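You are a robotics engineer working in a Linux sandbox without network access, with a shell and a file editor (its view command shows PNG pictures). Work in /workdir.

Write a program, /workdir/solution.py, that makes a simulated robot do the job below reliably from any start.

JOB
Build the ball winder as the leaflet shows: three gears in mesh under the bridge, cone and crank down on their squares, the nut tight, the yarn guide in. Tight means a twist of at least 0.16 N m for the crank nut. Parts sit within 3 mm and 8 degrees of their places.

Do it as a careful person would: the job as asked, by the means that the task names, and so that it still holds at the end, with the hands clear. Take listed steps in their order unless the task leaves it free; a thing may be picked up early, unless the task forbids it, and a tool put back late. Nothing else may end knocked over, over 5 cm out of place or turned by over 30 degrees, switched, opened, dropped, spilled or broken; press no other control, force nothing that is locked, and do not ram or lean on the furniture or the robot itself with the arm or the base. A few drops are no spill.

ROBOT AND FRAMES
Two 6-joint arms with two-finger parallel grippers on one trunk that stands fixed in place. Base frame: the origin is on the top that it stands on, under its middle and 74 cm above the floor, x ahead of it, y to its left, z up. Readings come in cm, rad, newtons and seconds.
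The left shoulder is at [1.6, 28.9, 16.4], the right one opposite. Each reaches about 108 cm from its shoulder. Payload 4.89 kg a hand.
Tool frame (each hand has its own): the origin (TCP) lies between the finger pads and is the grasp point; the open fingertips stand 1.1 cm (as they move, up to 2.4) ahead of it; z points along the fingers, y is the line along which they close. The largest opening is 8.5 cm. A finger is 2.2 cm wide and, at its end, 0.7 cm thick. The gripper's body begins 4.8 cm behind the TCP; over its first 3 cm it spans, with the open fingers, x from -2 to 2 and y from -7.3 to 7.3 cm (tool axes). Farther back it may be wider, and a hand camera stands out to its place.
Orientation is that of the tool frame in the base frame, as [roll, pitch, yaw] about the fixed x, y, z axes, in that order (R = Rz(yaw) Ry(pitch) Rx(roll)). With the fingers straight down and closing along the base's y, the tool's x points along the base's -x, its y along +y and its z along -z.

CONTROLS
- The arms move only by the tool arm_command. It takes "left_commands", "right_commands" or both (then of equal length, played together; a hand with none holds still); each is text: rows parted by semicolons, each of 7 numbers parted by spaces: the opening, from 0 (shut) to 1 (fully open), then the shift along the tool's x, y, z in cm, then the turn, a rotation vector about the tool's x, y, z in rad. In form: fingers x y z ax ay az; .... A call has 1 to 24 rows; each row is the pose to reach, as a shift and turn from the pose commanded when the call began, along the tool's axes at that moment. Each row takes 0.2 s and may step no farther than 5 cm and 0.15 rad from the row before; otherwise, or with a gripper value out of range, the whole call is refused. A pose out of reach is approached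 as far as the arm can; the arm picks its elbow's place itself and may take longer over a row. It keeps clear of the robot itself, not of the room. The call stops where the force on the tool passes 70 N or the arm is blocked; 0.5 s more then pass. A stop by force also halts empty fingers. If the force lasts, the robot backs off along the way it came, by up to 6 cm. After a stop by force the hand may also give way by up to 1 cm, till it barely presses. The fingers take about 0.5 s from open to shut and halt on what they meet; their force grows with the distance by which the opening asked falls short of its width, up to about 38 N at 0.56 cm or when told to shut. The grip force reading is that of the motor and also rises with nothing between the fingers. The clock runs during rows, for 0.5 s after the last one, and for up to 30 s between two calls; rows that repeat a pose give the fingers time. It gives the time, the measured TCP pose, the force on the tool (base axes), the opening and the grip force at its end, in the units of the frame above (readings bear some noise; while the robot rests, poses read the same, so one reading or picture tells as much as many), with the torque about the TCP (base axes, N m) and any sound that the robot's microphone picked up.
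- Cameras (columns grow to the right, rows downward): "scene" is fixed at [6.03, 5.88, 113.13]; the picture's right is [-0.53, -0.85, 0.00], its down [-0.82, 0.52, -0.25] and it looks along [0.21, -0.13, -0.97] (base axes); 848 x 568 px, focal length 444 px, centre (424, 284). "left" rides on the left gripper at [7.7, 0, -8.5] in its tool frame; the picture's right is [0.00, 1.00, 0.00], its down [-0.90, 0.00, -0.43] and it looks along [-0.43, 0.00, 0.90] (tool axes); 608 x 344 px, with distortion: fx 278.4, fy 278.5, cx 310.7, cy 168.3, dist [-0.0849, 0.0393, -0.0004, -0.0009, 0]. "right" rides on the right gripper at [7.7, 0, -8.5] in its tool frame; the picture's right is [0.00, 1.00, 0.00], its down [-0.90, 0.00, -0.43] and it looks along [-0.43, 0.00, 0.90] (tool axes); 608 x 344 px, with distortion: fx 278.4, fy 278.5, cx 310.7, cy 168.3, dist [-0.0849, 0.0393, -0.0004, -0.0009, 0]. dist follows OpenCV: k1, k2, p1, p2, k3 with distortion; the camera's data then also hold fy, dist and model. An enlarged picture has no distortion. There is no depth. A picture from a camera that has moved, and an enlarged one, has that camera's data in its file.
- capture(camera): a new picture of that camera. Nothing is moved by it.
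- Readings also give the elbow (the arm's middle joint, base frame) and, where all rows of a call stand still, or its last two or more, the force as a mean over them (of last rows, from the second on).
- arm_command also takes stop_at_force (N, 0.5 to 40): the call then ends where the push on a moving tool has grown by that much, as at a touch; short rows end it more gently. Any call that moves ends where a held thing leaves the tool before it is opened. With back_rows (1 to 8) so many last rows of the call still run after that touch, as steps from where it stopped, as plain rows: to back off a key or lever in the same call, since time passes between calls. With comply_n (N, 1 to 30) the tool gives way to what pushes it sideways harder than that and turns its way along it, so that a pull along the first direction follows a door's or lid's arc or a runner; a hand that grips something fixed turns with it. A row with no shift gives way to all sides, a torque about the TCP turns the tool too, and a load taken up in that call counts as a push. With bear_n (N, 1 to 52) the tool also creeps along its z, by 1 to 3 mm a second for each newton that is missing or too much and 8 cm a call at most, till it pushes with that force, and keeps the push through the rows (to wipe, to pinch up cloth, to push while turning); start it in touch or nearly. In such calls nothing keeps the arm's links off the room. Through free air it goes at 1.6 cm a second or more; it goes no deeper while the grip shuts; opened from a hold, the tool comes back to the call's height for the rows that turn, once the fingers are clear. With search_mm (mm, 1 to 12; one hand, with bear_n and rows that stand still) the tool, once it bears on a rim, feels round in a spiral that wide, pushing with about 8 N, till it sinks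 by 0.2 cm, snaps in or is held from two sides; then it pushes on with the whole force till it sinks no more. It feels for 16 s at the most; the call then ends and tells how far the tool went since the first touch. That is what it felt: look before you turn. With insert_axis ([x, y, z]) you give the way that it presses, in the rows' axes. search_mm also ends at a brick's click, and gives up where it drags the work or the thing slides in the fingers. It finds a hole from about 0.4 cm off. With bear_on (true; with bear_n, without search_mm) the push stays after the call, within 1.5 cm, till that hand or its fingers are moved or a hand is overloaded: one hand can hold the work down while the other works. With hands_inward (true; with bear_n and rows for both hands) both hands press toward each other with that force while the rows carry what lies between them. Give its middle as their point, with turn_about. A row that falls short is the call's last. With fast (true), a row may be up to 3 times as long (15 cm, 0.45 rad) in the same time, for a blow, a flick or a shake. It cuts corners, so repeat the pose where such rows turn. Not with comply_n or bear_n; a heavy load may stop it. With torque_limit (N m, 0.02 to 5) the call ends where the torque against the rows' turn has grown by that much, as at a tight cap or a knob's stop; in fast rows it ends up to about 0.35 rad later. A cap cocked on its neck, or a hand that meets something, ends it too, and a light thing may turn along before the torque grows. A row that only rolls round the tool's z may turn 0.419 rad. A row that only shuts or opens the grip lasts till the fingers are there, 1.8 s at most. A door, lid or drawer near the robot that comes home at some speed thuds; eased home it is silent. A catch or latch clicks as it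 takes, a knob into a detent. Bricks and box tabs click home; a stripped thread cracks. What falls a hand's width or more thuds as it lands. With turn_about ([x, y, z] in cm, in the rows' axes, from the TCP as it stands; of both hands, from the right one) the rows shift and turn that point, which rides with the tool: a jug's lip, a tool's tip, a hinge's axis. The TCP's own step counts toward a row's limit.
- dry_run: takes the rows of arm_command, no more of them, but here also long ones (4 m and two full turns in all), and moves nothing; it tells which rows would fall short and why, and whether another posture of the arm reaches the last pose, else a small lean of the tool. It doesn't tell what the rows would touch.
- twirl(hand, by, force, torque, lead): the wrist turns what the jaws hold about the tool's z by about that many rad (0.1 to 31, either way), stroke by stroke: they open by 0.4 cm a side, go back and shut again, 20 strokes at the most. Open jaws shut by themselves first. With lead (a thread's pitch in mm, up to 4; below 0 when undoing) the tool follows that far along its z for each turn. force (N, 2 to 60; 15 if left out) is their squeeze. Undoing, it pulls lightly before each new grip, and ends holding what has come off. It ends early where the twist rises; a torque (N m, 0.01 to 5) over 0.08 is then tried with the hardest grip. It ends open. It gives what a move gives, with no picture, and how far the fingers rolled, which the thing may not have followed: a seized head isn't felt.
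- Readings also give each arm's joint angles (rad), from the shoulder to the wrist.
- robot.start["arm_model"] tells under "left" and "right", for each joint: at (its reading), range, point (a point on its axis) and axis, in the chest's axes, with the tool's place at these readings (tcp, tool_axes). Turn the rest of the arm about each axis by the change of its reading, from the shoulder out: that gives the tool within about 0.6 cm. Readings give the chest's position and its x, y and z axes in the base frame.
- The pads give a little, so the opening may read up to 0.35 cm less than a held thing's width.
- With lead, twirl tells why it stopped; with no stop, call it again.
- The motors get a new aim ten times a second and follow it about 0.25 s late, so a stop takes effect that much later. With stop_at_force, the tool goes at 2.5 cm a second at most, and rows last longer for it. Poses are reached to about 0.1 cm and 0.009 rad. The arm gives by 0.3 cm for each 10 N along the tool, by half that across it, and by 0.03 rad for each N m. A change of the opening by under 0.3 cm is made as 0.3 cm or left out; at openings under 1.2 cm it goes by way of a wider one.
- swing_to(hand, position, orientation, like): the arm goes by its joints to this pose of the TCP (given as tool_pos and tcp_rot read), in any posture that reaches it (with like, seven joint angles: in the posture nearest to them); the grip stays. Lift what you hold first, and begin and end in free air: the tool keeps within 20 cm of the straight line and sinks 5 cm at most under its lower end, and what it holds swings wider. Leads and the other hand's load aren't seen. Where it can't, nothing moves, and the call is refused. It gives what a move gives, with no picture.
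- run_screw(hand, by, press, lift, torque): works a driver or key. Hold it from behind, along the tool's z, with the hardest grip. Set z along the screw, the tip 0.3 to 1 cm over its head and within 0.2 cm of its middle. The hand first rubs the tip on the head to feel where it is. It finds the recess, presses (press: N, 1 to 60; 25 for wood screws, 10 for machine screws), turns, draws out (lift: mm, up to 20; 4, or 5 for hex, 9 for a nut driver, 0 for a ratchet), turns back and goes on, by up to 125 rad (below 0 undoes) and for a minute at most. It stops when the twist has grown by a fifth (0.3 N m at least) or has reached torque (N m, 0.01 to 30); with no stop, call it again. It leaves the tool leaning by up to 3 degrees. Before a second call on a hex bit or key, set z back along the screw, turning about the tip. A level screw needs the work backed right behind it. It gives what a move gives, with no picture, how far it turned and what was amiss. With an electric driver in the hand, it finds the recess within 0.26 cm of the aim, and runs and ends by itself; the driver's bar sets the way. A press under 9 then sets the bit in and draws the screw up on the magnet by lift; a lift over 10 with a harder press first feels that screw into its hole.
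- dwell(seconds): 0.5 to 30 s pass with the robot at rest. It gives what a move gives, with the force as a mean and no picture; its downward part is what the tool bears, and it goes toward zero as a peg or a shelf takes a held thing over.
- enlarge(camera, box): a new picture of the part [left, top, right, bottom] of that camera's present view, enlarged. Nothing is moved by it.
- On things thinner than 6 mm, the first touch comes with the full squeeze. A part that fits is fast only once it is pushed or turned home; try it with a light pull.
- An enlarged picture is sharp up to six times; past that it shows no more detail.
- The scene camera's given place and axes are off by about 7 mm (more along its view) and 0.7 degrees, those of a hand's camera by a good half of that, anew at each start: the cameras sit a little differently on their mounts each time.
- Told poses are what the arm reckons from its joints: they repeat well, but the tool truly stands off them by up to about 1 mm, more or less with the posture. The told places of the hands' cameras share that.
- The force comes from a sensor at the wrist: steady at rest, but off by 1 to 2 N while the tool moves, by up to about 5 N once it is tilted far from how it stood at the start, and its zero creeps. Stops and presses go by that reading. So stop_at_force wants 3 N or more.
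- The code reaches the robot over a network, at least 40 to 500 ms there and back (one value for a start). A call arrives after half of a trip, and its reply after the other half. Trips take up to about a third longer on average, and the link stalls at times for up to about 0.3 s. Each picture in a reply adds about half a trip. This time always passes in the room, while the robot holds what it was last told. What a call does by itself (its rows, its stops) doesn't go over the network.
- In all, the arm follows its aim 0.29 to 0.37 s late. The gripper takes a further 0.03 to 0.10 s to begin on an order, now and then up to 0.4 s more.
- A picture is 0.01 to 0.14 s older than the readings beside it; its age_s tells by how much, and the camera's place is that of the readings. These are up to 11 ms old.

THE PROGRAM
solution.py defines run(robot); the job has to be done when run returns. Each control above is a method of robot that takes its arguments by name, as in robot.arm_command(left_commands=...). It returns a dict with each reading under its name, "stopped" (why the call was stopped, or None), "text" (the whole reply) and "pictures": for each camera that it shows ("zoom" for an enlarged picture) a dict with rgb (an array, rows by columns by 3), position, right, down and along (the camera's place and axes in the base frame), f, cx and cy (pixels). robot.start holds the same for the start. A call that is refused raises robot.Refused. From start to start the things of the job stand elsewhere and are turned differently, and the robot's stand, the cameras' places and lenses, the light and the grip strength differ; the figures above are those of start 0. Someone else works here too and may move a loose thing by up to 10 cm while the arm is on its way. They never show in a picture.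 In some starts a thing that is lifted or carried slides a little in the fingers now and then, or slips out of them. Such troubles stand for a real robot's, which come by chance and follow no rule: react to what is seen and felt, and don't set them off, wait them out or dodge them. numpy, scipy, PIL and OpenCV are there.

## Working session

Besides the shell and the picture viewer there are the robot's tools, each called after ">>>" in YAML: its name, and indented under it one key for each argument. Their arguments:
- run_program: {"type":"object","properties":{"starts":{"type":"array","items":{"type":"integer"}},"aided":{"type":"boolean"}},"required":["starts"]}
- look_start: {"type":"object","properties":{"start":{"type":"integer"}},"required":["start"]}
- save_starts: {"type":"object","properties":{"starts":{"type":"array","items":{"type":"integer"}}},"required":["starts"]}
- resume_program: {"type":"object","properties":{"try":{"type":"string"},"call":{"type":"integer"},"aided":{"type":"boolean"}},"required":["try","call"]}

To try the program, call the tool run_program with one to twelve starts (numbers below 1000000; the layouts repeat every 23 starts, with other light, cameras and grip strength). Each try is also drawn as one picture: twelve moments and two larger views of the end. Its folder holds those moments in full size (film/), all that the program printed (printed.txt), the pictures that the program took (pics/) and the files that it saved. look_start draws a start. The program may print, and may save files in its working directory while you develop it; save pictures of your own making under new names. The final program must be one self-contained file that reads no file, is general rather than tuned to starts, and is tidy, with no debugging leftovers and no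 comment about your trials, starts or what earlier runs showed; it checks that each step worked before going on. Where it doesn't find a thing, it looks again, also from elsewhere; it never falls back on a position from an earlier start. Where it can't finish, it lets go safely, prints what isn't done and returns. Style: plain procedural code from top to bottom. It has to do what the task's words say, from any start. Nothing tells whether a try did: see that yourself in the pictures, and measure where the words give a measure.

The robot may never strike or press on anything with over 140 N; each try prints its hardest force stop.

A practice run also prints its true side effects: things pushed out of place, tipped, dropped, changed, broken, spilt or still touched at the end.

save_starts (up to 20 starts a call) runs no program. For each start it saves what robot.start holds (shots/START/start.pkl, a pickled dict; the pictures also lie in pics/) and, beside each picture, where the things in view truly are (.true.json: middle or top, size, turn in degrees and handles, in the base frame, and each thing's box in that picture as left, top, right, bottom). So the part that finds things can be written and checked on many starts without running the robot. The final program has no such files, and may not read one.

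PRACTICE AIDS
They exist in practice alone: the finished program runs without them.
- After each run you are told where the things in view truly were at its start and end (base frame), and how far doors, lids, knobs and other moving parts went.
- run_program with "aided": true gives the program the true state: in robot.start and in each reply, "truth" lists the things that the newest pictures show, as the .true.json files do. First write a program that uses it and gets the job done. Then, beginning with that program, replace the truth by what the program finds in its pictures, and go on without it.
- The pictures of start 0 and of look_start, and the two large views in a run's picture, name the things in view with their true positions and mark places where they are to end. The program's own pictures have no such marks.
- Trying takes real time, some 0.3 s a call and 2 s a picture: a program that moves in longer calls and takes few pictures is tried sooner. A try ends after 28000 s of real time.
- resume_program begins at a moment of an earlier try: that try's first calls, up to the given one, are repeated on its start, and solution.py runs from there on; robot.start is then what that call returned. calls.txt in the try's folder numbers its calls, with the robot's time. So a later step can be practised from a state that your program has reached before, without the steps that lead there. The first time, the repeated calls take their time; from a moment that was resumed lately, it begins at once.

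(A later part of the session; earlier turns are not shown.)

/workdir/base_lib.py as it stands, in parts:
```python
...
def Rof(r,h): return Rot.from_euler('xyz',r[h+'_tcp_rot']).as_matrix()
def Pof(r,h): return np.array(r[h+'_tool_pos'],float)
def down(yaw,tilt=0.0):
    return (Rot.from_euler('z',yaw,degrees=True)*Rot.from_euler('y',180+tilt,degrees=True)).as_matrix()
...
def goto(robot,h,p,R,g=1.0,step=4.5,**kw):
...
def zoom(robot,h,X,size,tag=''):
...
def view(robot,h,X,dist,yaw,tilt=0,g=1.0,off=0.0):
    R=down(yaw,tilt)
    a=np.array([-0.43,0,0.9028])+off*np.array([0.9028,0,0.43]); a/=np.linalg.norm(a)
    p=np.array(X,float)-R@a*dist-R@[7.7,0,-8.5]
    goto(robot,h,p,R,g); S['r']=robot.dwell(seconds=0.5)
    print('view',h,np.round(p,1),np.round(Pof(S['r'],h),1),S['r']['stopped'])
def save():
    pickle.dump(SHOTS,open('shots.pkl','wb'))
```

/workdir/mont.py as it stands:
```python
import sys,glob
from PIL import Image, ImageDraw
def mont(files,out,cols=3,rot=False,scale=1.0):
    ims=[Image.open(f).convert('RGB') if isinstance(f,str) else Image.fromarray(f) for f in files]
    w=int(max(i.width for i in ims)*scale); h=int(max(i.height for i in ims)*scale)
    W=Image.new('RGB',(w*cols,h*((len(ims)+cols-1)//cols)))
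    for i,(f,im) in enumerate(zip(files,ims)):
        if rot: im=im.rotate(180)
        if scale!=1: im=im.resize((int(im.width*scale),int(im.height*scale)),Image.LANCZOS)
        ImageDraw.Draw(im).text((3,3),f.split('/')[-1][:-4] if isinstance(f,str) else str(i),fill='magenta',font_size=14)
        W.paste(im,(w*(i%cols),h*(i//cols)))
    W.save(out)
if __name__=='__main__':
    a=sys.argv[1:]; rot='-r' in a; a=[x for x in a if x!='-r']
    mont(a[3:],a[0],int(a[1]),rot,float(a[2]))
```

View /workdir/v/a.png

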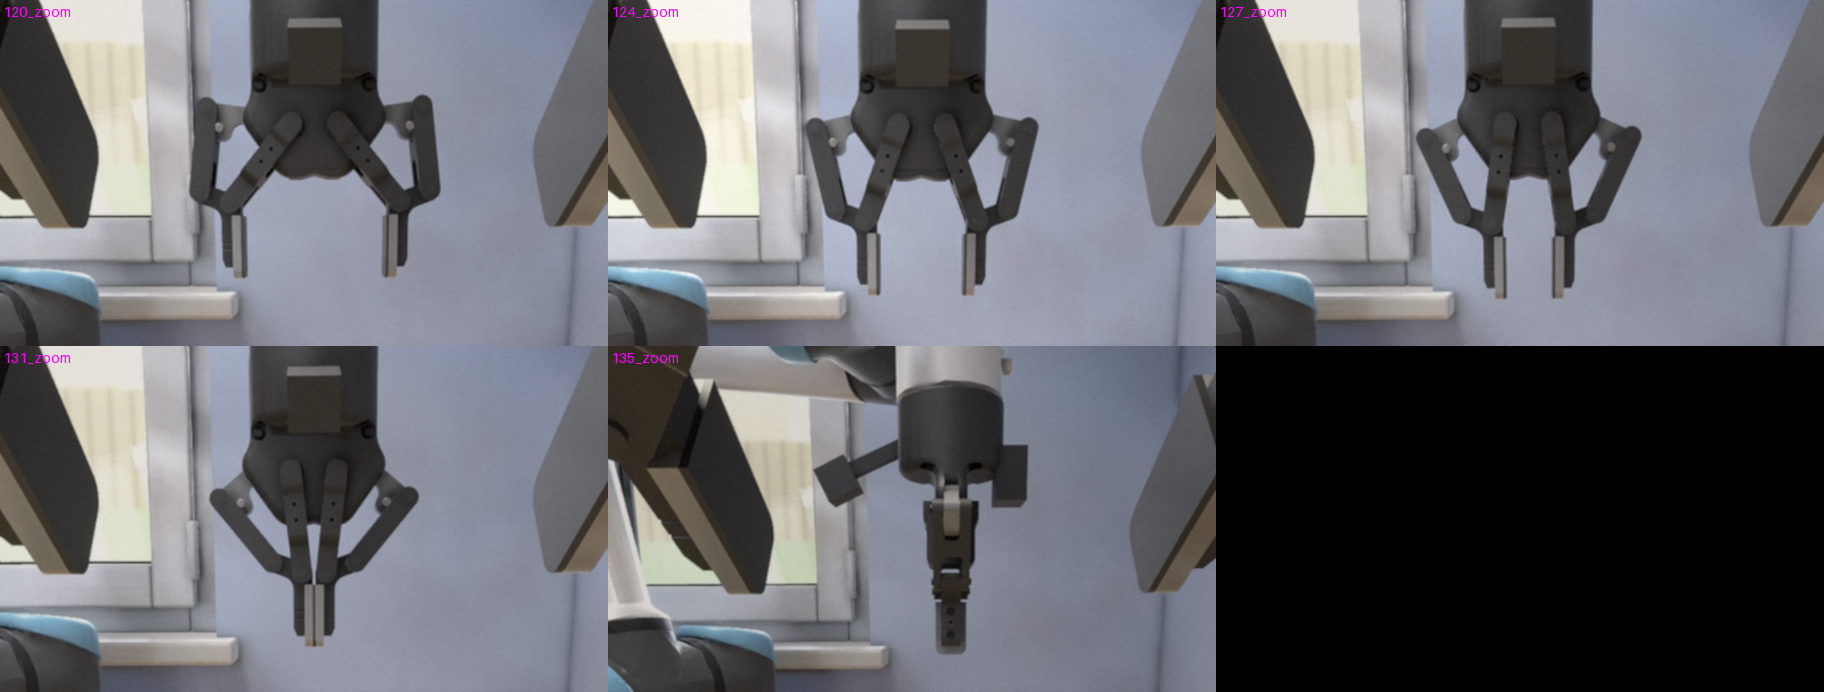

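```bash
mkdir -p /workdir/src; cd /workdir; cat > src/a_geom.py <<'E'
import cv2
import numpy as np
from scipy.optimize import minimize
from scipy.spatial import ConvexHull
from scipy.spatial.transform import Rotation

# ---------------------------------------------------------------- poses (4 x 4, cm, degrees)

UP = np.array([0.0, 0.0, 1.0])


def unit(v):
    return np.asarray(v, float) / max(np.linalg.norm(v), 1e-12)


def pose(place=(0, 0, 0), axes=np.eye(3)):
    T = np.eye(4)
    T[:3, :3], T[:3, 3] = axes, place
    return T


def shift(x=0.0, y=0.0, z=0.0):
    return pose((x, y, z))


def turn(axis, degrees):
    return pose(axes=Rotation.from_rotvec(unit(axis) * np.radians(degrees)).as_matrix())


def spin(degrees):
    return turn(UP, degrees)


def inv(T):
    return pose(-T[:3, :3].T @ T[:3, 3], T[:3, :3].T)


def apply(T, points):
    return np.asarray(points, float) @ T[:3, :3].T + T[:3, 3]


def from_vector(v):
    return pose(v[:3], Rotation.from_rotvec(v[3:6]).as_matrix())


def to_vector(T):
    return np.r_[T[:3, 3], Rotation.from_matrix(T[:3, :3]).as_rotvec()]


def angle_between(a, b):
    return np.degrees(np.arccos(np.clip(unit(a) @ unit(b), -1, 1)))


def tilt_of(T):
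    return angle_between(T[:3, 2], UP)


def heading(T):
    return np.degrees(np.arctan2(T[1, 0] - T[0, 1], T[0, 0] + T[1, 1]))


def wrap(degrees, period=360.0):
    return (degrees + period / 2) % period - period / 2


def leaning_to(direction):
    """The shortest turn that brings the z axis into this direction."""
    axis = np.cross(UP, direction)
    return turn(axis if np.linalg.norm(axis) > 1e-9 else (1, 0, 0), angle_between(UP, direction))


# ---------------------------------------------------------------- shapes

def ring(radius, z, x=0.0, y=0.0, n=36):
    a = np.arange(n) * 2 * np.pi / n
    return np.c_[x + radius * np.cos(a), y + radius * np.sin(a), np.full(n, z)]


def rect(half_x, half_y, z, x=0.0, y=0.0):
    return np.array([[x + a * half_x, y + b * half_y, z] for a, b in ((1, 1), (-1, 1), (-1, -1), (1, -1))])


def lathe(profile, x=0.0, y=0.0, n=36):
    return np.vstack([ring(radius, z, x, y, n) for radius, z in profile])


def block(half_x, half_y, low, high, x=0.0, y=0.0):
    return np.vstack([rect(half_x, half_y, low, x, y), rect(half_x, half_y, high, x, y)])


def rounded(half_x, half_y, low, high, r, x=0.0, y=0.0):
    corners = block(half_x - r, half_y - r, low + r, high - r, x, y)
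    ways = np.array([unit(np.array(v) - 1.0) for v in np.ndindex(3, 3, 3) if v != (1, 1, 1)])
    return (corners[:, None] + r * ways).reshape(-1, 3)


def planes_of(points):
    return np.unique(ConvexHull(points).equations.round(6), axis=0)


def make_shape(solids, smooth=(), rims=(), spacing=0.15):
    """Convex solids (smooth ones show no creases) and hole rims, as planes and as points along their edges."""
    edges, planes = [], []
    for k, points in enumerate([*solids, *smooth]):
        hull = ConvexHull(points)
        planes.append(planes_of(points))
        face, side = np.nonzero(hull.neighbors > np.arange(len(hull.neighbors))[:, None])
        n1, n2 = hull.equations[face, :3], hull.equations[hull.neighbors[face, side], :3]
        a, b = (points[hull.simplices[face, (side + s) % 3]] for s in (1, 2))
        bend = (n1 * n2).sum(1)
        edges.append(np.c_[a, b, n1, n2, (bend < 0.9) & (k < len(solids))][bend < 0.99999])
    for points, normal in rims:
        normals = np.tile(normal, (len(points), 2))
        edges.append(np.c_[points, np.roll(points, 1, 0), normals, np.ones(len(points))])
    edges = np.vstack(edges)
    span = edges[:, 3:6] - edges[:, :3]
    length = np.linalg.norm(span, axis=1)
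    count = np.maximum(1, np.round(length / spacing)).astype(int)
    own = np.repeat(np.arange(len(edges)), count)
    part = (np.concatenate([np.arange(c) for c in count]) + 0.5) / count[own]
    corners = np.vstack([*solids, *smooth])
    return dict(point=edges[own, :3] + span[own] * part[:, None], tangent=span[own] / length[own, None],
                n1=edges[own, 6:9], n2=edges[own, 9:12], sharp=edges[own, 12] > 0,
                weight=np.minimum(1.0, length[own] / count[own] / spacing), planes=planes, corners=corners,
                middle=(corners.min(0) + corners.max(0)) / 2)


def move_planes(T, solids):
    return [planes @ inv(T) for planes in solids]


def crosses(solids, starts, ends):
    """Which of the lines from starts to ends pass through one of the solids."""
    planes = np.vstack(solids).astype(np.float32)
    first = np.cumsum([0] + [len(p) for p in solids[:-1]])
    height = planes[:, :3] @ starts.T.astype(np.float32) + planes[:, 3:]
    rate = planes[:, :3] @ (ends - starts).T.astype(np.float32)
    t = -height / np.where(np.abs(rate) < 1e-9, np.float32(1e-9), rate)
    enter = np.maximum.reduceat(np.where(rate <= -1e-9, t, 0), first)
    leave = np.minimum.reduceat(np.where(rate > -1e-9, t, 1), first)
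    return (np.maximum(enter, 0) < np.minimum(leave, 1)).any(0)


def clearance(solids, points):
    """How far each point stays outside all of the solids (below 0: inside one)."""
    return np.min([(points @ p[:, :3].T + p[:, 3]).max(1) for p in solids], axis=0)
E
cat > devlib.py <<'E'
import pickle, numpy as np, cv2
exec(open('/workdir/src/a_geom.py').read())
def load(path):
    out=[]
    for p in pickle.load(open(path,'rb')):
        p=dict(p); R=np.array([p['right'],p['down'],p['along']]).T
        p['told']=pose(p['position'],Rotation.from_matrix(R).as_matrix()); out.append(p)
    return out
def ortho(s,cam,z,cx,cy,hw,hh,ppc=60,grid=1.0):
    # picture: right = -y, up = +x
    ys=cy+hw-np.arange(int(2*hw*ppc))/ppc; xs=cx+hh-np.arange(int(2*hh*ppc))/ppc
    Y,X=np.meshgrid(ys,xs); q=apply(inv(cam),np.stack([X,Y,np.full_like(X,z)],-1))
    im=cv2.remap(s['rgb'],(s['cx']+s['f']*q[...,0]/q[...,2]).astype('f4'),(s['cy']+s['f']*q[...,1]/q[...,2]).astype('f4'),cv2.INTER_CUBIC)
    for g in np.arange(-20,20.1,grid):
        u=int(round((hw-g)*ppc)); v=int(round((hh-g)*ppc))
        if 0<=u<im.shape[1]: im[::3,u]=(255,0,255) if abs(g)<1e-6 else (0,255,255)
        if 0<=v<im.shape[0]: im[v,::3]=(255,0,255) if abs(g)<1e-6 else (0,255,255)
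    return im
def ray(s,cam,u,v): return cam[:3,3], unit(cam[:3,:3]@[(u-s['cx'])/s['f'],(v-s['cy'])/s['f'],1])
def tri(rays):
    A=sum(np.eye(3)-np.outer(d,d) for o,d in rays); b=sum((np.eye(3)-np.outer(d,d))@o for o,d in rays)
    x=np.linalg.solve(A,b); return x,[round(float(np.linalg.norm(np.cross(x-o,d))),3) for o,d in rays]
E
cat > t1.py <<'E'
from devlib import *
S=load('runs/005_start1/shots.pkl')
for i,s in enumerate(S):
    T=pose(s['P'],s['R']); M=inv(T)@s['told']
    if i%4==0: print(i,s['tag'],s['f'],s['cx'],s['cy'],s['rgb'].shape,M[:3,3].round(3),M[:3,2].round(4))
# hand-picked points in the rotated montage (x,y in tile)
def R(i,x,y): return ray(S[i],S[i]['told'],607-x,345-y)
pts={'washS':[(0,158,223),(1,330,224),(2,505,223),(4,71,165),(5,350,164)],
'topS':[(0,131,97),(1,332,96),(2,537,96),(4,19,137),(5,355,134)],
'washI':[(1,182,224),(2,357,225),(5,111,163),(6,390,165)],
'topI':[(1,173,163),(2,361,163),(5,89,149),(6,398,150)],
'washL':[(2,137,224),(3,379,224),(7,427,165)],
'topL':[(2,94,45),(3,394,42),(7,460,122)],
'dowR':[(0,261,132),(1,457,132),(4,238,143),(5,561,143)],
'dowL':[(3,188,133),(7,113,144)],
'sock':[(0,396,184),(4,458,156)]}
for k,v in pts.items():
    x,e=tri([R(*a) for a in v]); print(k,(x-[22.7,-3,0]).round(2),e)
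E
python3 t1.py
```

```text
0 base_side 735.6 302.6 161.3 (346, 608, 3) [ 7.765 -0.017 -8.487] [-4.305e-01  6.000e-04  9.026e-01]
4 base_top 1451.0 299.7 179.4 (346, 608, 3) [ 7.717  0.    -8.417] [-4.303e-01 -6.000e-04  9.027e-01]
8 bridge 1357.1 302.2 171.7 (346, 608, 3) [ 7.737  0.038 -8.465] [-0.4299 -0.      0.9029]
12 cone 732.8 301.3 170.8 (346, 608, 3) [ 7.716e+00 -4.000e-03 -8.468e+00] [-4.309e-01  7.000e-04  9.024e-01]
16 nut 1670.0 304.9 183.5 (346, 608, 3) [ 7.698  0.035 -8.477] [-0.4294  0.0013  0.9031]
20 idler 968.3 300.8 173.7 (346, 608, 3) [ 7.745  0.01  -8.519] [-0.4303 -0.      0.9027]
washS [ 0.13 -4.82  2.29] [0.025, 0.044, 0.041, 0.067, 0.033]
topS [ 0.13 -4.76  6.87] [0.018, 0.061, 0.063, 0.084, 0.032]
washI [ 0.09 -0.57  2.31] [0.04, 0.039, 0.061, 0.021]
topI [ 0.1  -0.56  4.7 ] [0.006, 0.04, 0.034, 0.009]
washL [0.12 5.81 2.31] [0.013, 0.022, 0.013]
topL [0.14 5.86 8.42] [0.051, 0.057, 0.024]
dowR [ 0.13 -7.95  5.75] [0.036, 0.031, 0.042, 0.024]
dowL [ 0.11 10.92  5.75] [0.028, 0.028]
sock [  0.12 -11.56   3.9 ] [0.019, 0.019]
```

```bash
cd /workdir; cat > src/c_fit.py <<'E'


# ---------------------------------------------------------------- fitting shapes to pictures

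def project(shot, points):
    q = apply(inv(shot["pose"]), points)
    return q[..., :2] / np.maximum(q[..., 2:], 0.5) * shot["f"] + (shot["cx"], shot["cy"])


def rays(shot, pixels):
    pixels = np.atleast_2d(pixels)
    way = np.c_[(pixels - (shot["cx"], shot["cy"])) / shot["f"], np.ones(len(pixels))] @ shot["pose"][:3, :3].T
    return way / np.linalg.norm(way, axis=1, keepdims=True)


def on_level(shot, pixels, z):
    way, eye = rays(shot, pixels), shot["pose"][:3, 3]
    return eye + way * ((z - eye[2]) / np.minimum(way[:, 2], -1e-3))[:, None]


def in_picture(shot, uv, border=3):
    height, width = shot["rgb"].shape[:2]
    return ((uv > border) & (uv < (width - 1 - border, height - 1 - border))).all(-1)


def sample(image, uv):
    uv = uv.astype(np.float32)
    return cv2.remap(image, uv[..., 0], uv[..., 1], cv2.INTER_LINEAR, borderMode=cv2.BORDER_REPLICATE)


def visible_edges(shape, T, shot, others=()):
    """Edge points of the shape that this picture can show: place, tangent and weight, in the shape's frame."""
    eye = apply(inv(T), shot["pose"][:3, 3])
    look = eye - shape["point"]
    f1, f2 = (look * shape["n1"]).sum(1) > 0, (look * shape["n2"]).sum(1) > 0
    keep = np.nonzero((f1 != f2) | (f1 & shape["sharp"]))[0]
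    keep = keep[in_picture(shot, project(shot, apply(T, shape["point"][keep])))]
    if len(keep):
        lifted = shape["point"][keep] + 0.012 * (shape["n1"][keep] + shape["n2"][keep])
        hiding = shape["planes"] + move_planes(inv(T), [*others, *shot["hiding"]])
        keep = keep[~crosses(hiding, lifted, eye[None])]
    return shape["point"][keep], shape["tangent"][keep], shape["weight"][keep]


def edge_profiles(shot, points, tangents, reach):
    """The change of colour across each edge point, for steps of one pixel out to the reach."""
    uv = project(shot, points)
    along = project(shot, points + 0.01 * tangents) - uv
    along /= np.linalg.norm(along, axis=1, keepdims=True) + 1e-12
    across = np.c_[-along[:, 1], along[:, 0]]
    line = uv[:, None] + np.arange(-reach - 2, reach + 3)[:, None] * across[:, None]
    colour = sum(sample(shot["lab"], line + s * along[:, None]) for s in (-1.5, 0, 1.5)) / 3
    return np.linalg.norm(colour[:, 2:] - colour[:, :-2], axis=2) / 2, across


def match_edges(shot, points, tangents, reach):
    """For each edge point: the way across it, the offset of the picture's edge in pixels, and how clear that is."""
    slope, across = edge_profiles(shot, points, tangents, reach)
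    inner, steps = slope[:, 1:-1], np.arange(-reach, reach + 1)
    peak = (inner >= slope[:, :-2]) & (inner > slope[:, 2:])
    merit = peak * inner / (inner + 4.0) * np.exp(-1.5 * (steps / reach) ** 2)
    k, n = merit.argmax(1), np.arange(len(points))
    a, b, c = slope[n, k], slope[n, k + 1], slope[n, k + 2]
    offset = steps[k] + 0.5 * (a - c) / np.minimum(a - 2 * b + c, -1e-6)
    return across, np.clip(offset, -reach, reach), peak[n, k] * b ** 2 / (b ** 2 + 6.0)


def edge_equations(shot, T, edges, reach, centre):
    """Weighted equations for a small move of the shape (a shift, and a turn about centre), in pixels."""
    points, tangents = apply(T, edges[0]), edges[1] @ T[:3, :3].T
    across, offset, clear = match_edges(shot, points, tangents, reach)
    q = apply(inv(shot["pose"]), points)
    way = np.c_[across, -(across * q[:, :2]).sum(1) / q[:, 2]] * (shot["f"] / q[:, 2:]) @ shot["pose"][:3, :3].T
    weight = np.sqrt(edges[2] * clear / (1 + (offset / (0.35 * reach)) ** 2))
    return np.c_[way, np.cross(points - centre, way)] * weight[:, None], offset * weight


def edge_support(shape, T, shots, others=()):
    """The share of the shape's visible edges that the pictures bear out, from 0 to 1."""
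    found, total = 0.0, 1e-9
    for shot in shots:
        points, tangents, weight = visible_edges(shape, T, shot, others)
        if len(points):
            _, offset, clear = match_edges(shot, apply(T, points), tangents @ T[:3, :3].T, 4)
            found += (weight * clear * np.exp(-(offset / 1.5) ** 2)).sum()
            total += weight.sum()
    return found / total


def moved(T, step, centre):
    return pose(centre) @ from_vector(step) @ pose(-centre) @ T


def fit_edges(shape, T, shots, slack=(0.2, 0.1, 0.05), stiff=(0, 0, 0, 0, 0, 0), others=()):
    """Move the shape until its edges lie on those of the pictures; stiff holds back single ways of moving."""
    gone, stiff = np.zeros(6), np.array(stiff, float)
    for reach_cm in slack:
        edges = [visible_edges(shape, T, shot, others) for shot in shots]
        for _ in range(3):
            centre = apply(T, shape["middle"])
            A, b = [np.diag(stiff), np.diag([8.0] * 3 + [15.0] * 3)], [-stiff * gone, np.zeros(6)]
            for shot, seen in zip(shots, edges):
                if len(seen[0]):
                    reach = max(3, int(reach_cm * shot["f"] / np.linalg.norm(centre - shot["pose"][:3, 3]) + 0.5))
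                    rows, offsets = edge_equations(shot, T, seen, reach, centre)
                    A.append(rows)
                    b.append(offsets)
            step = np.linalg.lstsq(np.vstack(A), np.concatenate(b), rcond=None)[0]
            T, gone = moved(T, step, centre), gone + step
    return T
E
cat >> devlib.py <<'E'
exec(open('/workdir/src/c_fit.py').read())
def prep(s,cam=None):
    s['pose']=s['told'] if cam is None else cam
    s['lab']=cv2.GaussianBlur(cv2.cvtColor(s['rgb'].astype('f4')/255,cv2.COLOR_RGB2Lab),(0,0),0.8)
    s.setdefault('hiding',[]); return s
def draw(s,items,scale=1,others=(),rot=True):
    im=cv2.resize(s['rgb'],None,fx=scale,fy=scale,interpolation=cv2.INTER_CUBIC)
    for shape,T in items:
        p,t,w=visible_edges(shape,T,s,others)
        if not len(p): continue
        for u,v in (project(s,apply(T,p))+0.5)*scale-0.5:
            cv2.circle(im,(int(u*16),int(v*16)),12,(0,255,0) if shape.get('name')!='base' else (255,0,255),-1,cv2.LINE_AA,4)
    return im[::-1,::-1].copy() if rot else im
from mont import mont
from scipy.spatial import cKDTree
def fit_dims(build,dims,free,T,shots,cams=None,fitcam=False,reaches=(10,6,4,3),fixpose=(),per_shot=False,verbose=True):
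    """joint fit of named dims, pose and (optionally) a shared camera correction"""
    dims=dict(dims); D=np.eye(4) if cams is None else cams
    for reach in reaches:
      for it in range(2):
        shape=build(dims); A=[];B=[]
        var=[build({**dims,k:dims[k]+0.004}) for k in free]
        centre=apply(T,shape['middle'])
        for si,s in enumerate(shots):
            s['pose']=s['told']@D@s.get('own',np.eye(4))
            e=visible_edges(shape,T,s)
            if len(e[0])<5: continue
            P=apply(T,e[0]); across,off,clear=match_edges(s,P,e[1]@T[:3,:3].T,reach)
            w=np.sqrt(e[2]*clear/(1+(off/(0.35*reach))**2))
            rows,b=edge_equations(s,T,e,reach,centre)
            rc,_=edge_equations(s,T,e,reach,s['pose'][:3,3]); Rc=s['pose'][:3,:3]
            rc=-np.c_[rc[:,:3]@Rc,rc[:,3:]@Rc]
            uv=project(s,P); Jd=np.zeros((len(P),len(free)))
            for j,v in enumerate(var):
                d,i=cKDTree(np.c_[v['point'],0.05*np.abs(v['tangent'])]).query(np.c_[e[0],0.05*np.abs(e[1])])
                dp=v['point'][i]-e[0]; dp-=e[1]*(dp*e[1]).sum(1,keepdims=True); dp[np.linalg.norm(dp,axis=1)>0.012]=0
                Jd[:,j]=((project(s,apply(T,e[0]+dp))-uv)*across).sum(1)/0.004*w
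            own=np.zeros((len(P),6*len(shots))); 
            if per_shot: own[:,6*si:6*si+6]=rc
            A.append(np.c_[rows,rc*fitcam,Jd,own]); B.append(b)
        A=np.vstack(A);B=np.concatenate(B); n=A.shape[1]
        for k in fixpose: A[:,k]=0
        pri=np.zeros((6*len(shots),n)); pb=np.zeros(6*len(shots)); wv=np.array([40]*3+[1200]*3)*1.0
        for si,s in enumerate(shots):
            pri[6*si:6*si+6,12+len(free)+6*si:12+len(free)+6*si+6]=np.diag(wv); pb[6*si:6*si+6]=-wv*to_vector(s.get('own',np.eye(4)))
        x=np.linalg.lstsq(np.vstack([A,pri,np.eye(n)*6]),np.r_[B,pb*per_shot,np.zeros(n)],rcond=None)[0]
        T=moved(T,x[:6],centre); D=D@from_vector(x[6:12])
        for j,k in enumerate(free): dims[k]+=x[12+j]
        if per_shot:
            for si,s in enumerate(shots): s['own']=s.get('own',np.eye(4))@from_vector(x[12+len(free)+6*si:][:6])
      if verbose: print(reach,'rms',np.sqrt((B**2).mean()).round(3),'sup',round(edge_support(build(dims),T,shots),3))
    for s in shots: s['pose']=s['told']@D@s.get('own',np.eye(4))
    return dims,T,D
E
cat > t2.py <<'E'
from devlib import *
S=[prep(s) for s in load('runs/005_start1/shots.pkl')]
d=dict(top=2.2,wash=2.35,rw=0.9,ra=0.4,rt=0.28,ch=0.12,yL=5.8,yI=-0.5,ySm=-4.7,zL=8.5,zI=4.78,zS=6.95,yR=-7.85,yP=10.9,rp=0.8,zp=5.0,rd=0.3,rdt=0.16,zd=5.8,chd=0.15,ys=-11.45,hs=1.2,hsx=1.2,zs=4.0,hx=0.52,hy=0.37,L=13.0,W=4.8)
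def build(d):
    so=[]
    for y,z in (('yL','zL'),('yI','zI'),('ySm','zS')):
        so+=[lathe([(d['rw'],d['top']-0.05),(d['rw'],d['wash'])],0,d[y]), lathe([(d['ra'],d['wash']-0.03),(d['ra'],d[z]-d['ch']),(d['rt'],d[z])],0,d[y],24)]
    for y in ('yR','yP'):
        so+=[lathe([(d['rp'],d['top']-0.05),(d['rp'],d['zp'])],0,d[y]),lathe([(d['rd'],d['zp']-0.03),(d['rd'],d['zd']-d['chd']),(d['rdt'],d['zd'])],0,d[y],24)]
    sm=[rounded(d['W'],d['L'],0.9,d['top'],0.1),rounded(d['hsx'],d['hs'],1.5,d['zs'],0.1,0,d['ys'])]
    sh=make_shape(so,sm,[(rect(d['hx'],d['hy'],d['zs'],0,d['ys']),UP)]); sh['name']='base'; return sh
T=shift(22.75,-3,0)
B=S[:8]
d,T,D=fit_dims(build,d,['yL','yI','ySm','yR','yP','ys','rw','rp','wash','zI','zS','zp','zd','zs'],T,B,fitcam=True,fixpose=(3,4),reaches=(16,12,8,6))
d,T,D=fit_dims(build,d,[k for k in d if k not in('zL','W','L')],T,B,cams=D,fitcam=True,fixpose=(3,4),per_shot=True,reaches=(6,5,4,3))
print({k:round(v,3) for k,v in d.items()}); print(to_vector(T).round(4),to_vector(D).round(4))
for s in B: print(to_vector(s['own']).round(4))
mont([draw(s,[(build(d),T)]) for s in B],'v/a.png',3)
pickle.dump((d,T,D),open('base1.pkl','wb'))
E
time python3 t2.py
```

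```text
16 rms 1.541 sup 0.127
12 rms 1.029 sup 0.162
8 rms 0.648 sup 0.318
6 rms 0.557 sup 0.6
6 rms 0.422 sup 0.679
5 rms 0.361 sup 0.733
4 rms 0.308 sup 0.736
3 rms 0.255 sup 0.736
{'top': np.float64(2.057), 'wash': np.float64(2.372), 'rw': np.float64(0.909), 'ra': np.float64(0.399), 'rt': np.float64(0.289), 'ch': np.float64(0.145), 'yL': np.float64(6.218), 'yI': np.float64(-0.157), 'ySm': np.float64(-4.427), 'zL': 8.5, 'zI': np.float64(4.794), 'zS': np.float64(6.994), 'yR': np.float64(-7.614), 'yP': np.float64(11.327), 'rp': np.float64(0.8), 'zp': np.float64(4.974), 'rd': np.float64(0.301), 'rdt': np.float64(0.165), 'zd': np.float64(5.907), 'chd': np.float64(0.17), 'ys': np.float64(-11.224), 'hs': np.float64(1.2), 'hsx': np.float64(1.195), 'zs': np.float64(3.919), 'hx': np.float64(0.503), 'hy': np.float64(0.313), 'L': 13.0, 'W': 4.8}
[ 2.26602e+01 -3.81070e+00 -8.88000e-02 -0.00000e+00 -0.00000e+00
  5.00000e-04] [-0.7246 -0.0894 -0.218   0.0027  0.0129  0.0025]
[-0.0226  0.0068  0.0007  0.     -0.0005 -0.    ]
[-0.0122 -0.0139 -0.0118  0.0002 -0.0002  0.0002]
[ 0.0026  0.001  -0.0127 -0.0001  0.0003 -0.0002]
[0.0088 0.0057 0.0231 0.0002 0.0003 0.0002]
[-0.0011 -0.0092  0.0011  0.0002 -0.0002  0.0003]
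[-0.0001  0.0025 -0.0027 -0.      0.0001 -0.0003]
[ 0.0032  0.0143  0.0074 -0.0003  0.0003 -0.0004]
[ 0.0215 -0.0072 -0.0052 -0.0002  0.0001  0.0002]
real	0m15.372s
user	0m24.128s
sys	0m0.408s
```

View /workdir/v/a.png

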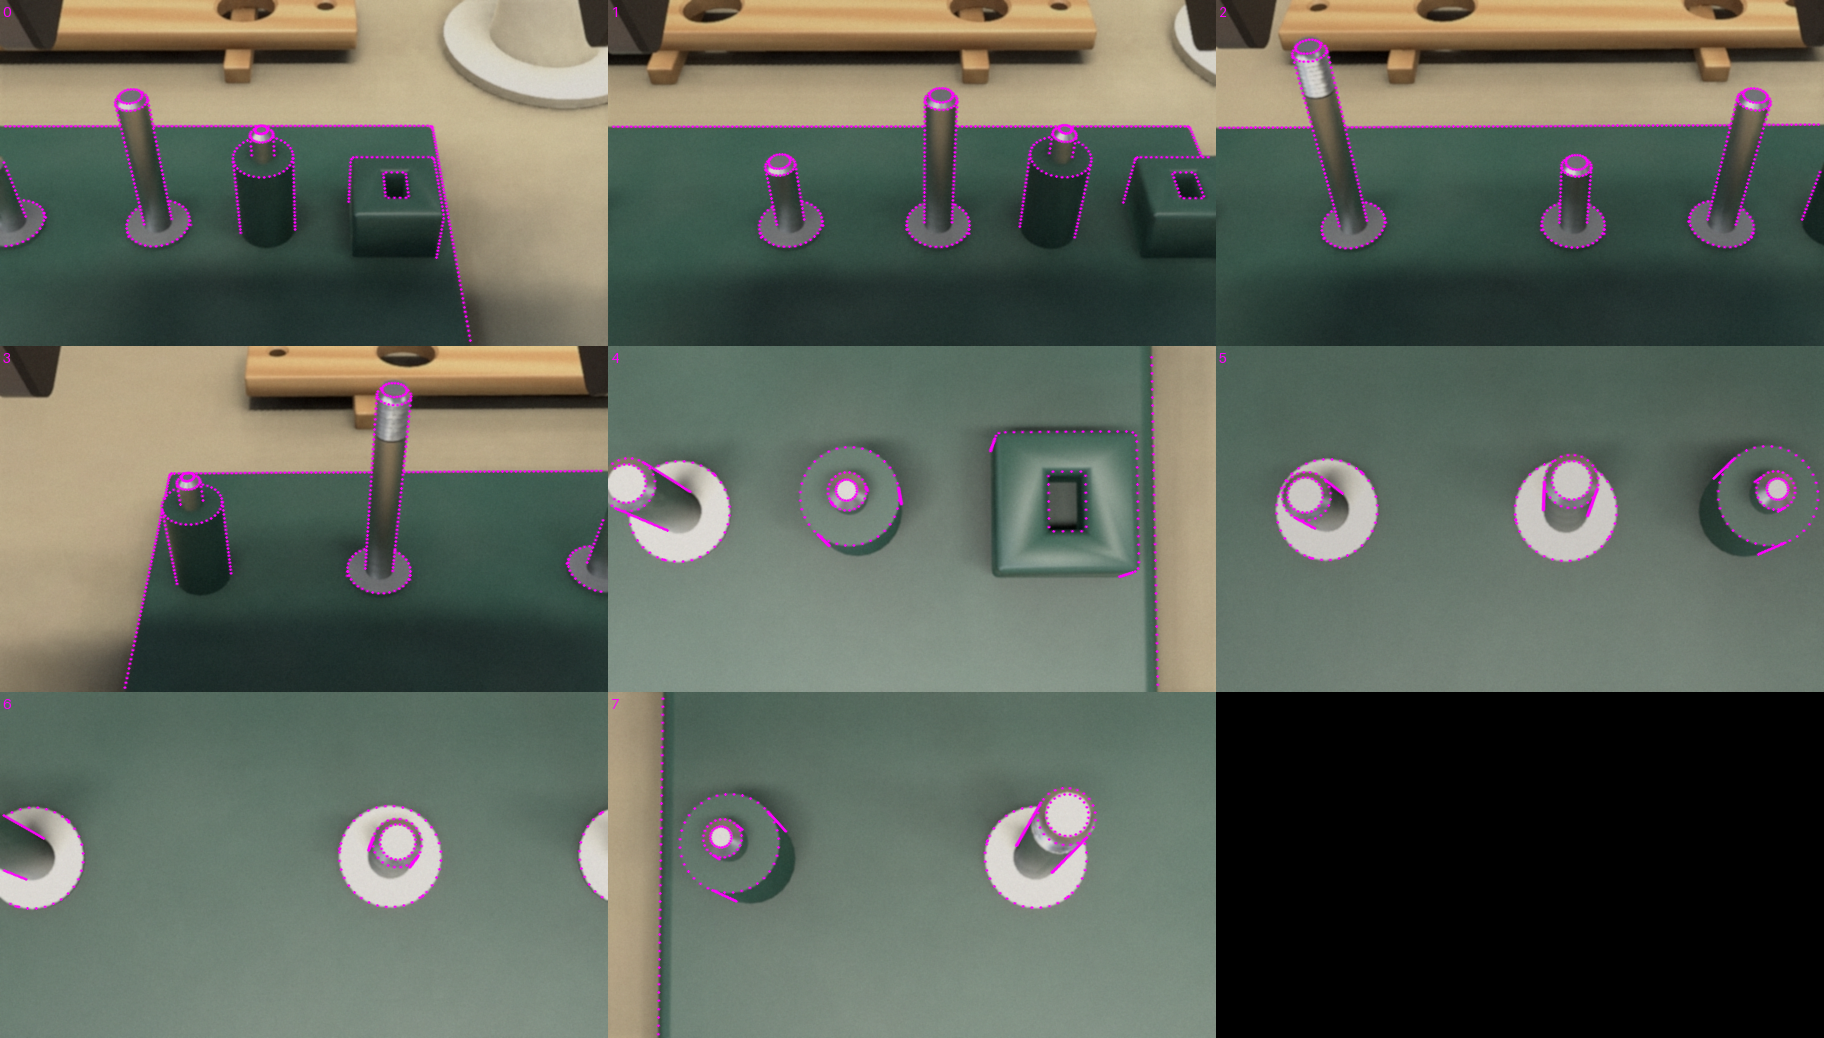

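```bash
cd /workdir; cat > e4.py <<'E'
def fine(robot,h,p,R,g,**kw):
    goto(robot,h,p,R,g,**kw); return goto(robot,h,p,R,g,**kw)
def show(h,tag):
    r=S['r']; print(tag,r['time'],r[h+'_tool_pos'],r[h+'_tcp_rot'],r[h+'_ft_force'],r[h+'_moment'],r[h+'_width'],r[h+'_grasp_force'],r['stopped'],[k for k in r if not k.startswith(('left_','right_','chest')) and k not in('text','time','stopped','truth','pictures')])
def cmd(robot,h,rows,**kw):
    S['r']=robot.arm_command(**{h+'_commands':rows},**kw); show(h,rows[:60]+str(kw))
def present(robot,name,pos,yaw,g0,size,zc,lift=13):
    h='right'; p=np.array(pos,float)
    goto(robot,h,[p[0],p[1],22],down(yaw),g0); fine(robot,h,p+[0,0,4],down(yaw),g0); goto(robot,h,p,down(yaw),g0); show(h,name+' at')
    goto(robot,h,p,down(yaw),0); show(h,name+' shut')
    P0,R0=Pof(S['r'],h),Rof(S['r'],h)
    goto(robot,h,p+[0,0,lift],down(yaw),0); show(h,name+' up'); S['r']=robot.dwell(seconds=0.5)
    s=zoom(robot,h,Pof(S['r'],h)+[0,0,-zc],size,name+'_hand')
    goto(robot,h,[32,-8,30],down(yaw),0)
    for tilt,lz,lt in ((0,24,-55),(70,30,-50)):
        Rr=Rot.from_euler('x',tilt,degrees=True).as_matrix()@down(yaw)
        goto(robot,h,[32,-8,30],Rr,0); S['r']=robot.dwell(seconds=0.5)
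        X=Pof(S['r'],h)+Rr[:,2]*zc
        s=zoom(robot,'left',X,size,name+'_other'); s['other']=(Pof(S['r'],h),Rof(S['r'],h),S['r'][h+'_width'])
    goto(robot,h,[32,-8,30],down(yaw),0)
    goto(robot,h,p+[0,0,lift],down(yaw),0); fine(robot,h,P0+[0,0,2.5],R0,0)
    goto(robot,h,P0-[0,0,0.1],R0,0,stop_at_force=8); show(h,name+' set')
    goto(robot,h,Pof(S['r'],h),R0,g0); goto(robot,h,[p[0],p[1],22],down(yaw),g0)
def run(robot):
    S['r']=robot.start
    C=[22.7,-3,3]
    goto(robot,'right',[45,-35,30],down(0))
    goto(robot,'left',[35,10,28],down(0))
    for yaw,tilt,dist in ((0,0,21),(-70,0,28),(-140,0,28),(-180,10,22),(-90,-10,30),(0,20,26),(60,10,30)):
        view(robot,'left',C,dist,yaw,tilt,off=-0.1); zoom(robot,'left',C,17,'cal')
    goto(robot,'left',[40,30,30],down(0))
    goto(robot,'right',[35,-10,28],down(0))
    for yaw,tilt,dist in ((0,0,21),(-60,10,30),(0,20,26),(70,0,28),(140,0,28),(180,10,22),(90,-10,30)):
        view(robot,'right',C,dist,yaw,tilt,off=-0.1); zoom(robot,'right',C,17,'cal')
    view(robot,'right',C,20,0,0); h='right'; show(h,'rest'); zoom(robot,h,C,9,'step')
    for rows in ('1 0.03 0 0 0 0 0','1 0.03 0 0 0 0 0','1 -0.06 0 0 0 0 0','1 0 0.05 0 0 0 0','1 0 -0.05 0 0.003 0 0'):
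        cmd(robot,h,rows); zoom(robot,h,C,9,'step')
    goto(robot,'left',[32,9,25],(Rot.from_euler('z',-90,degrees=True)*Rot.from_euler('y',180-65,degrees=True)).as_matrix())
    print(S['r']['text'])
    goto(robot,h,[30,-12,24],down(0))
    present(robot,'cone',[33.6,-21.2,8.3],0,0.6,11,3.5)
    present(robot,'guide',[28.7,-34,9.3],0,0.5,13,3.0)
    present(robot,'crank',[11.8,-7.8,2.6],62,0.45,9,1.0)
    present(robot,'small',[40.3,3.4,5.2],0,0.45,7,2.0)
    save()
E
cat base_lib.py e4.py > solution.py
```

```text
(no output)
```

```bash
cd /workdir; python3 - <<'E'
s=open('e4.py').read()
s=s.replace("def present(robot,name,pos,yaw,g0,size,zc,lift=13):\n    h='right'; p=np.array(pos,float)\n","def present(robot,name,pos,yaw,g0,size,zc,lift=13,tl=0):\n    h='right'; p=np.array(pos,float); RG=down(yaw,tl)\n")
a,b=s.split("RG=down(yaw,tl)\n"); b1,b2=b.split("def run")
b1=b1.replace("down(yaw)","RG")
s=a+"RG=down(yaw,tl)\n"+b1+"def run"+b2
s=s.replace("present(robot,'guide',[28.7,-34,9.3],0,","present(robot,'guide',[28.7,-34,9.0],90,")
s=s.replace("[11.8,-7.8,2.6],62,0.45","[11.57,-8.24,2.7],62,0.42")
s=s.replace("present(robot,'small',[40.3,3.4,5.2],0,0.45,7,2.0)","present(robot,'nut',np.array([23.7,-32,2.2])-1.7*down(45,25)[:,2],45,0.48,4,1.7,tl=25)")
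open('e4.py','w').write(s)
E
python3 -c "
exec(open('/workdir/base_lib.py').read()); print(down(45,25)[:,2])"; cat base_lib.py e4.py > solution.py
```

```text
[-0.29883624 -0.29883624 -0.90630779]
```

>>> run_program:
  starts: [1]
  aided: true

```text
start 1: the program ran to its end; ended at 203 s after 149 calls; force stops 3, the hardest at 106 N; side effects: none; picture: runs/007_start1/film.png
truly, at the start (base frame, cm): large gear middle [23.3, 23.1, 3.3], turned -158.0 degrees; idler gear middle [34.2, 34.5, 2.1], turned -52.0 degrees; small gear middle [40.3, 3.4, 3.3], turned -161.0 degrees; gear bridge middle [34.2, -3.0, 2.2], turned -90.0 degrees; winding cone middle [33.6, -21.2, 4.9], turned -78.0 degrees; winder crank middle [11.8, -7.8, 2.2], turned 62.0 degrees; yarn guide middle [28.7, -34.0, 6.5], turned -90.0 degrees; crank nut middle [23.7, -32.0, 1.9], turned 77.0 degrees; ball winder leaflet middle [58.5, -3.0, 13.3], turned -90.0 degrees; winder project board middle [30.7, -3.0, 1.4], turned -90.0 degrees
truly, at the end (base frame, cm): large gear middle [23.3, 23.1, 3.3], turned -158.0 degrees; idler gear middle [34.2, 34.5, 2.1], turned -52.0 degrees; small gear middle [40.3, 3.4, 3.3], turned -161.0 degrees; gear bridge middle [34.2, -3.0, 2.2], turned -90.0 degrees; winding cone middle [33.6, -21.2, 4.9], turned -78.0 degrees; winder crank middle [11.8, -7.8, 2.2], turned 62.0 degrees; yarn guide middle [29.3, -34.6, 6.7], turned -90.0 degrees; crank nut middle [22.9, -32.1, 1.9], turned 77.0 degrees; winder project board middle [30.7, -3.0, 1.4], turned -90.0 degrees; winder base middle [22.7, -3.0, 4.7], turned -90.0 degrees; ball winder leaflet middle [58.5, -3.0, 13.3], turned -90.0 degrees; red jumper middle [13.3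, -69.9, 2.8], its own corners (two of the hem, then the upper outer ends) [[14.2, -60.6, 0.5], [18.5, -81.1, 0.2], [12.2, -72.0, 0.1], [11.0, -70.7, 0.1]], the middle of its top edge [20.5, -72.4, 0.2], 15% lying open
[0.06, -0.1, -0.01] 3.7 40.0 None ["right joints allow a turn about the tool's z of"]
guide at 115.8 [28.64, -34.02, 9.04] [-3.14, 0.002, -1.574] [-0.4, 0.6, 0.8] [-0.09, -0.07, 0.02] 4.22 0.1 None ["right joints allow a turn about the tool's z of"]
guide shut 117.5 [28.74, -34.01, 9.02] [3.136, -0.002, -1.566] [-0.9, 0.3, 1.2] [-0.03, -0.08, 0.01] 1.19 39.9 None ["right joints allow a turn about the tool's z of"]
guide up 118.9 [28.62, -33.92, 21.95] [-3.14, -0.004, -1.573] [0.1, -0.1, -0.2] [0.03, 0.01, -0.01] 1.19 40.2 None ["right joints allow a turn about the tool's z of"]
guide set 138.2 [28.7, -34.02, 9.05] [3.138, -0.007, -1.567] [-0.9, 0.6, 2.5] [-0.04, 0.03, 0.02] 1.19 39.6 None ["right joints allow a turn about the tool's z of"]
crank at 147.2 [11.61, -8.24, 2.72] [-3.14, -0.005, -2.061] [0.0, 0.0, 0.4] [-0.01, -0.02, 0.01] 3.56 0.1 None ["right joints allow a turn about the tool's z of"]
crank shut 148.8 [11.57, -8.24, 2.71] [-3.135, 0.001, -2.052] [0.4, 0.1, 0.2] [-0.03, 0.03, 0.02] 2.61 39.9 None ["right joints allow a turn about the tool's z of"]
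crank up 150.2 [11.52, -8.28, 15.66] [3.141, 0.002, -2.063] [-0.3, 0.5, -0.6] [-0.07, -0.05, 0.0] 2.61 39.7 None ["right joints allow a turn about the tool's z of"]
crank set 169.1 [11.55, -8.23, 2.71] [-3.131, 0.0, -2.054] [-0.2, -0.4, 1.3] [0.07, -0.06, 0.0] 2.61 39.6 None ["right joints allow a turn about the tool's z of"]
nut at 177.8 [25.4, -31.28, 9.04] [-3.009, -0.393, -2.405] [0.1, 0.2, 1.7] [-0.03, -0.03, -0.01] 4.12 0.2 stopped in row 2 (right hand): the force on the tool passed its limit at 106 N (the readings are from after the stop); the commanded pose is now the measured one ["right joints allow a turn about the tool's z of", 'stops so far', 'stopped in row 2 (right hand)']
nut shut 179.2 [24.52, -31.35, 5.45] [-3.133, -0.436, -2.365] [0.4, 1.1, 5.5] [-0.09, -0.06, 0.03] 0.56 0.0 stopped in row 2 (right hand): the force on the tool passed its limit at 70 N (the readings are from after the stop); the commanded pose is now the measured one ["right joints allow a turn about the tool's z of", 'stops so far', 'stopped in row 2 (right hand)']
nut up 180.5 [24.19, -31.51, 16.64] [-3.14, -0.433, -2.356] [0.2, 0.1, -0.5] [-0.05, 0.06, 0.0] 0.0 24.2 None ["right joints allow a turn about the tool's z of", 'stops so far']
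nut set 199.5 [24.52, -31.37, 5.44] [-3.128, -0.44, -2.358] [1.6, 0.9, 3.4] [-0.05, 0.05, 0.0] 0.0 24.0 None ["right joints allow a turn about the tool's z of", 'stops so far']
```

```bash
cd /workdir; cat runs/007*/printed.txt | cut -c1-250; F=(runs/007*/pics/*zoom.png); python3 mont.py -r v/a.png 3 1 ${F[@]:20}; python3 mont.py -r v/b.png 4 0.7 ${F[@]:0:15}
```

```text
view left [19.5 -3.  12.5] [19.5 -3.  12.6] None
view left [20.4  3.4 18.5] [20.4  3.4 18.5] None
view left [27.9  1.4 18.5] [27.9  1.3 18.4] None
view left [24.5 -3.  13.8] [24.6 -3.  13.8] None
view left [22.7  7.7 18.5] [22.7  7.7 18.5] None
view left [22.  -3.  17.9] [22.  -2.9 18. ] None
view left [20.3 -7.1 21.3] [20.3 -7.1 21.2] None
view right [19.5 -3.  12.5] [19.5 -3.  12.6] None
view right [20.3  1.1 21.3] [20.4  1.1 21.2] None
view right [22.  -3.  17.9] [22.  -3.  17.9] None
view right [20.4 -9.4 18.5] [20.4 -9.4 18.4] None
view right [27.9 -7.4 18.5] [27.8 -7.4 18.6] None
view right [24.5 -3.  13.8] [24.5 -3.  13.8] None
view right [ 22.7 -13.7  18.5] [ 22.8 -13.7  18.5] None
view right [21.8 -3.  12.6] [21.8 -2.9 12.6] None
rest 68.0 [21.79, -2.91, 12.55] [3.141, -0.002, -3.14] [0.0, 0.1, 0.5] [-0.02, -0.01, 0.01] 8.51 0.0 None []
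1 0.03 0 0 0 0 0{} 69.2 [21.79, -2.91, 12.55] [3.141, -0.002, -3.14] [0.3, 0.0, 0.5] [-0.02, 0.03, 0.01] 8.51 0.2 None ["right joints allow a turn about the tool's z of"]
1 0.03 0 0 0 0 0{} 70.4 [21.79, -2.91, 12.55] [3.141, -0.002, -3.14] [0.0, 0.2, 0.4] [-0.03, 0.0, 0.01] 8.51 0.0 None ["right joints allow a turn about the tool's z of"]
1 -0.06 0 0 0 0 0{} 71.7 [21.79, -2.91, 12.55] [3.141, -0.002, -3.14] [0.0, 0.2, 0.7] [-0.04, 0.0, 0.01] 8.51 0.1 None ["right joints allow a turn about the tool's z of"]
1 0 0.05 0 0 0 0{} 72.9 [21.79, -2.91, 12.54] [3.141, -0.002, -3.14] [-0.1, 0.1, 0.7] [-0.02, -0.02, 0.02] 8.51 0.0 None ["right joints allow a turn about the tool's z of"]
1 0 -0.05 0 0.003 0 0{} 74.2 [21.79, -2.91, 12.54] [3.141, -0.002, -3.14] [0.0, 0.3, 0.5] [-0.05, -0.01, 0.01] 8.51 0.0 None ["right joints allow a turn about the tool's z of"]
time: 78.0
left_tool_pos: [31.97, 8.98, 24.97]
left_tcp_rot: [-3.14, 1.133, 1.571]
left_ft_force: [2.1, 2.0, 0.7]
left_moment: [-0.13, 0.03, -0.27]
left_width: 8.51
left_grasp_force: 0.0
left_joint angles: [-0.091, -0.503, 0.0, 2.508, 1.812, 0.447, -1.782]
left_elbow: [-14.41, 39.5, 53.59]
right_tool_pos: [21.78, -2.91, 12.55]
right_tcp_rot: [3.141, -0.002, -3.14]
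right_ft_force: [0.2, 0.1, 0.7]
right_moment: [-0.01, 0.03, 0.01]
right_width: 8.51
right_grasp_force: 0.0
right_joint angles: [0.862, -0.058, 0.0, 2.227, 2.168, 1.569, 0.86]
right_elbow: [3.89, -43.39, 58.81]
left joints allow a turn about the tool's z of: [1.222, -4.712]
chest position: [-0.0, 0.01, 16.41]
chest axes: [[1.0, 0.0, 0.0], [0.0, 1.0, 0.0], [0.0, 0.0, 1.0]]
cone at 84.6 [33.56, -21.14, 8.25] [3.135, 0.002, -3.138] [0.1, 0.3, 0.6] [-0.06, 0.01, 0.02] 5.12 0.1 None ["right joints allow a turn about the tool's z of"]
cone shut 86.2 [33.64, -21.23, 8.32] [-3.138, 0.002, 3.136] [-0.1, 0.2, 0.3] [-0.03, -0.03, 0.01] 3.7 40.2 None ["right joints allow a turn about the tool's z of"]
cone up 87.6 [33.56, -21.26, 21.34] [3.136, 0.0, -3.138] [-0.1, 0.0, -0.2] [0.0, -0.02, -0.02] 3.7 39.8 None ["right joints allow a turn about the tool's z of"]
cone set 105.6 [33.64, -21.21, 8.31] [-3.139, 0.003, -3.14] [-0.1, -0.9, 3.9] [0.06, -0.1, -0.01] 3.7 40.0 None ["right joints allow a turn about the tool's z of"]
guide at 115.8 [28.64, -34.02, 9.04] [-3.14, 0.002, -1.574] [-0.4, 0.6, 0.8] [-0.09, -0.07, 0.02] 4.22 0.1 None ["right joints allow a turn about the tool's z of"]
guide shut 117.5 [28.74, -34.01, 9.02] [3.136, -0.002, -1.566] [-0.9, 0.3, 1.2] [-0.03, -0.08, 0.01] 1.19 39.9 None ["right joints allow a turn about the tool's z of"]
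guide up 118.9 [28.62, -33.92, 21.95] [-3.14, -0.004, -1.573] [0.1, -0.1, -0.2] [0.03, 0.01, -0.01] 1.19 40.2 None ["right joints allow a turn about the tool's z of"]
guide set 138.2 [28.7, -34.02, 9.05] [3.138, -0.007, -1.567] [-0.9, 0.6, 2.5] [-0.04, 0.03, 0.02] 1.19 39.6 None ["right joints allow a turn about the tool's z of"]
crank at 147.2 [11.61, -8.24, 2.72] [-3.14, -0.005, -2.061] [0.0, 0.0, 0.4] [-0.01, -0.02, 0.01] 3.56 0.1 None ["right joints allow a turn about the tool's z of"]
crank shut 148.8 [11.57, -8.24, 2.71] [-3.135, 0.001, -2.052] [0.4, 0.1, 0.2] [-0.03, 0.03, 0.02] 2.61 39.9 None ["right joints allow a turn about the tool's z of"]
crank up 150.2 [11.52, -8.28, 15.66] [3.141, 0.002, -2.063] [-0.3, 0.5, -0.6] [-0.07, -0.05, 0.0] 2.61 39.7 None ["right joints allow a turn about the tool's z of"]
crank set 169.1 [11.55, -8.23, 2.71] [-3.131, 0.0, -2.054] [-0.2, -0.4, 1.3] [0.07, -0.06, 0.0] 2.61 39.6 None ["right joints allow a turn about the tool's z of"]
nut at 177.8 [25.4, -31.28, 9.04] [-3.009, -0.393, -2.405] [0.1, 0.2, 1.7] [-0.03, -0.03, -0.01] 4.12 0.2 stopped in row 2 (right hand): the force on the tool passed its limit at 106 N (the readings are from after the stop); the commanded pose is now
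nut shut 179.2 [24.52, -31.35, 5.45] [-3.133, -0.436, -2.365] [0.4, 1.1, 5.5] [-0.09, -0.06, 0.03] 0.56 0.0 stopped in row 2 (right hand): the force on the tool passed its limit at 70 N (the readings are from after the stop); the commanded pose is no
nut up 180.5 [24.19, -31.51, 16.64] [-3.14, -0.433, -2.356] [0.2, 0.1, -0.5] [-0.05, 0.06, 0.0] 0.0 24.2 None ["right joints allow a turn about the tool's z of", 'stops so far']
nut set 199.5 [24.52, -31.37, 5.44] [-3.128, -0.44, -2.358] [1.6, 0.9, 3.4] [-0.05, 0.05, 0.0] 0.0 24.0 None ["right joints allow a turn about the tool's z of", 'stops so far']
```

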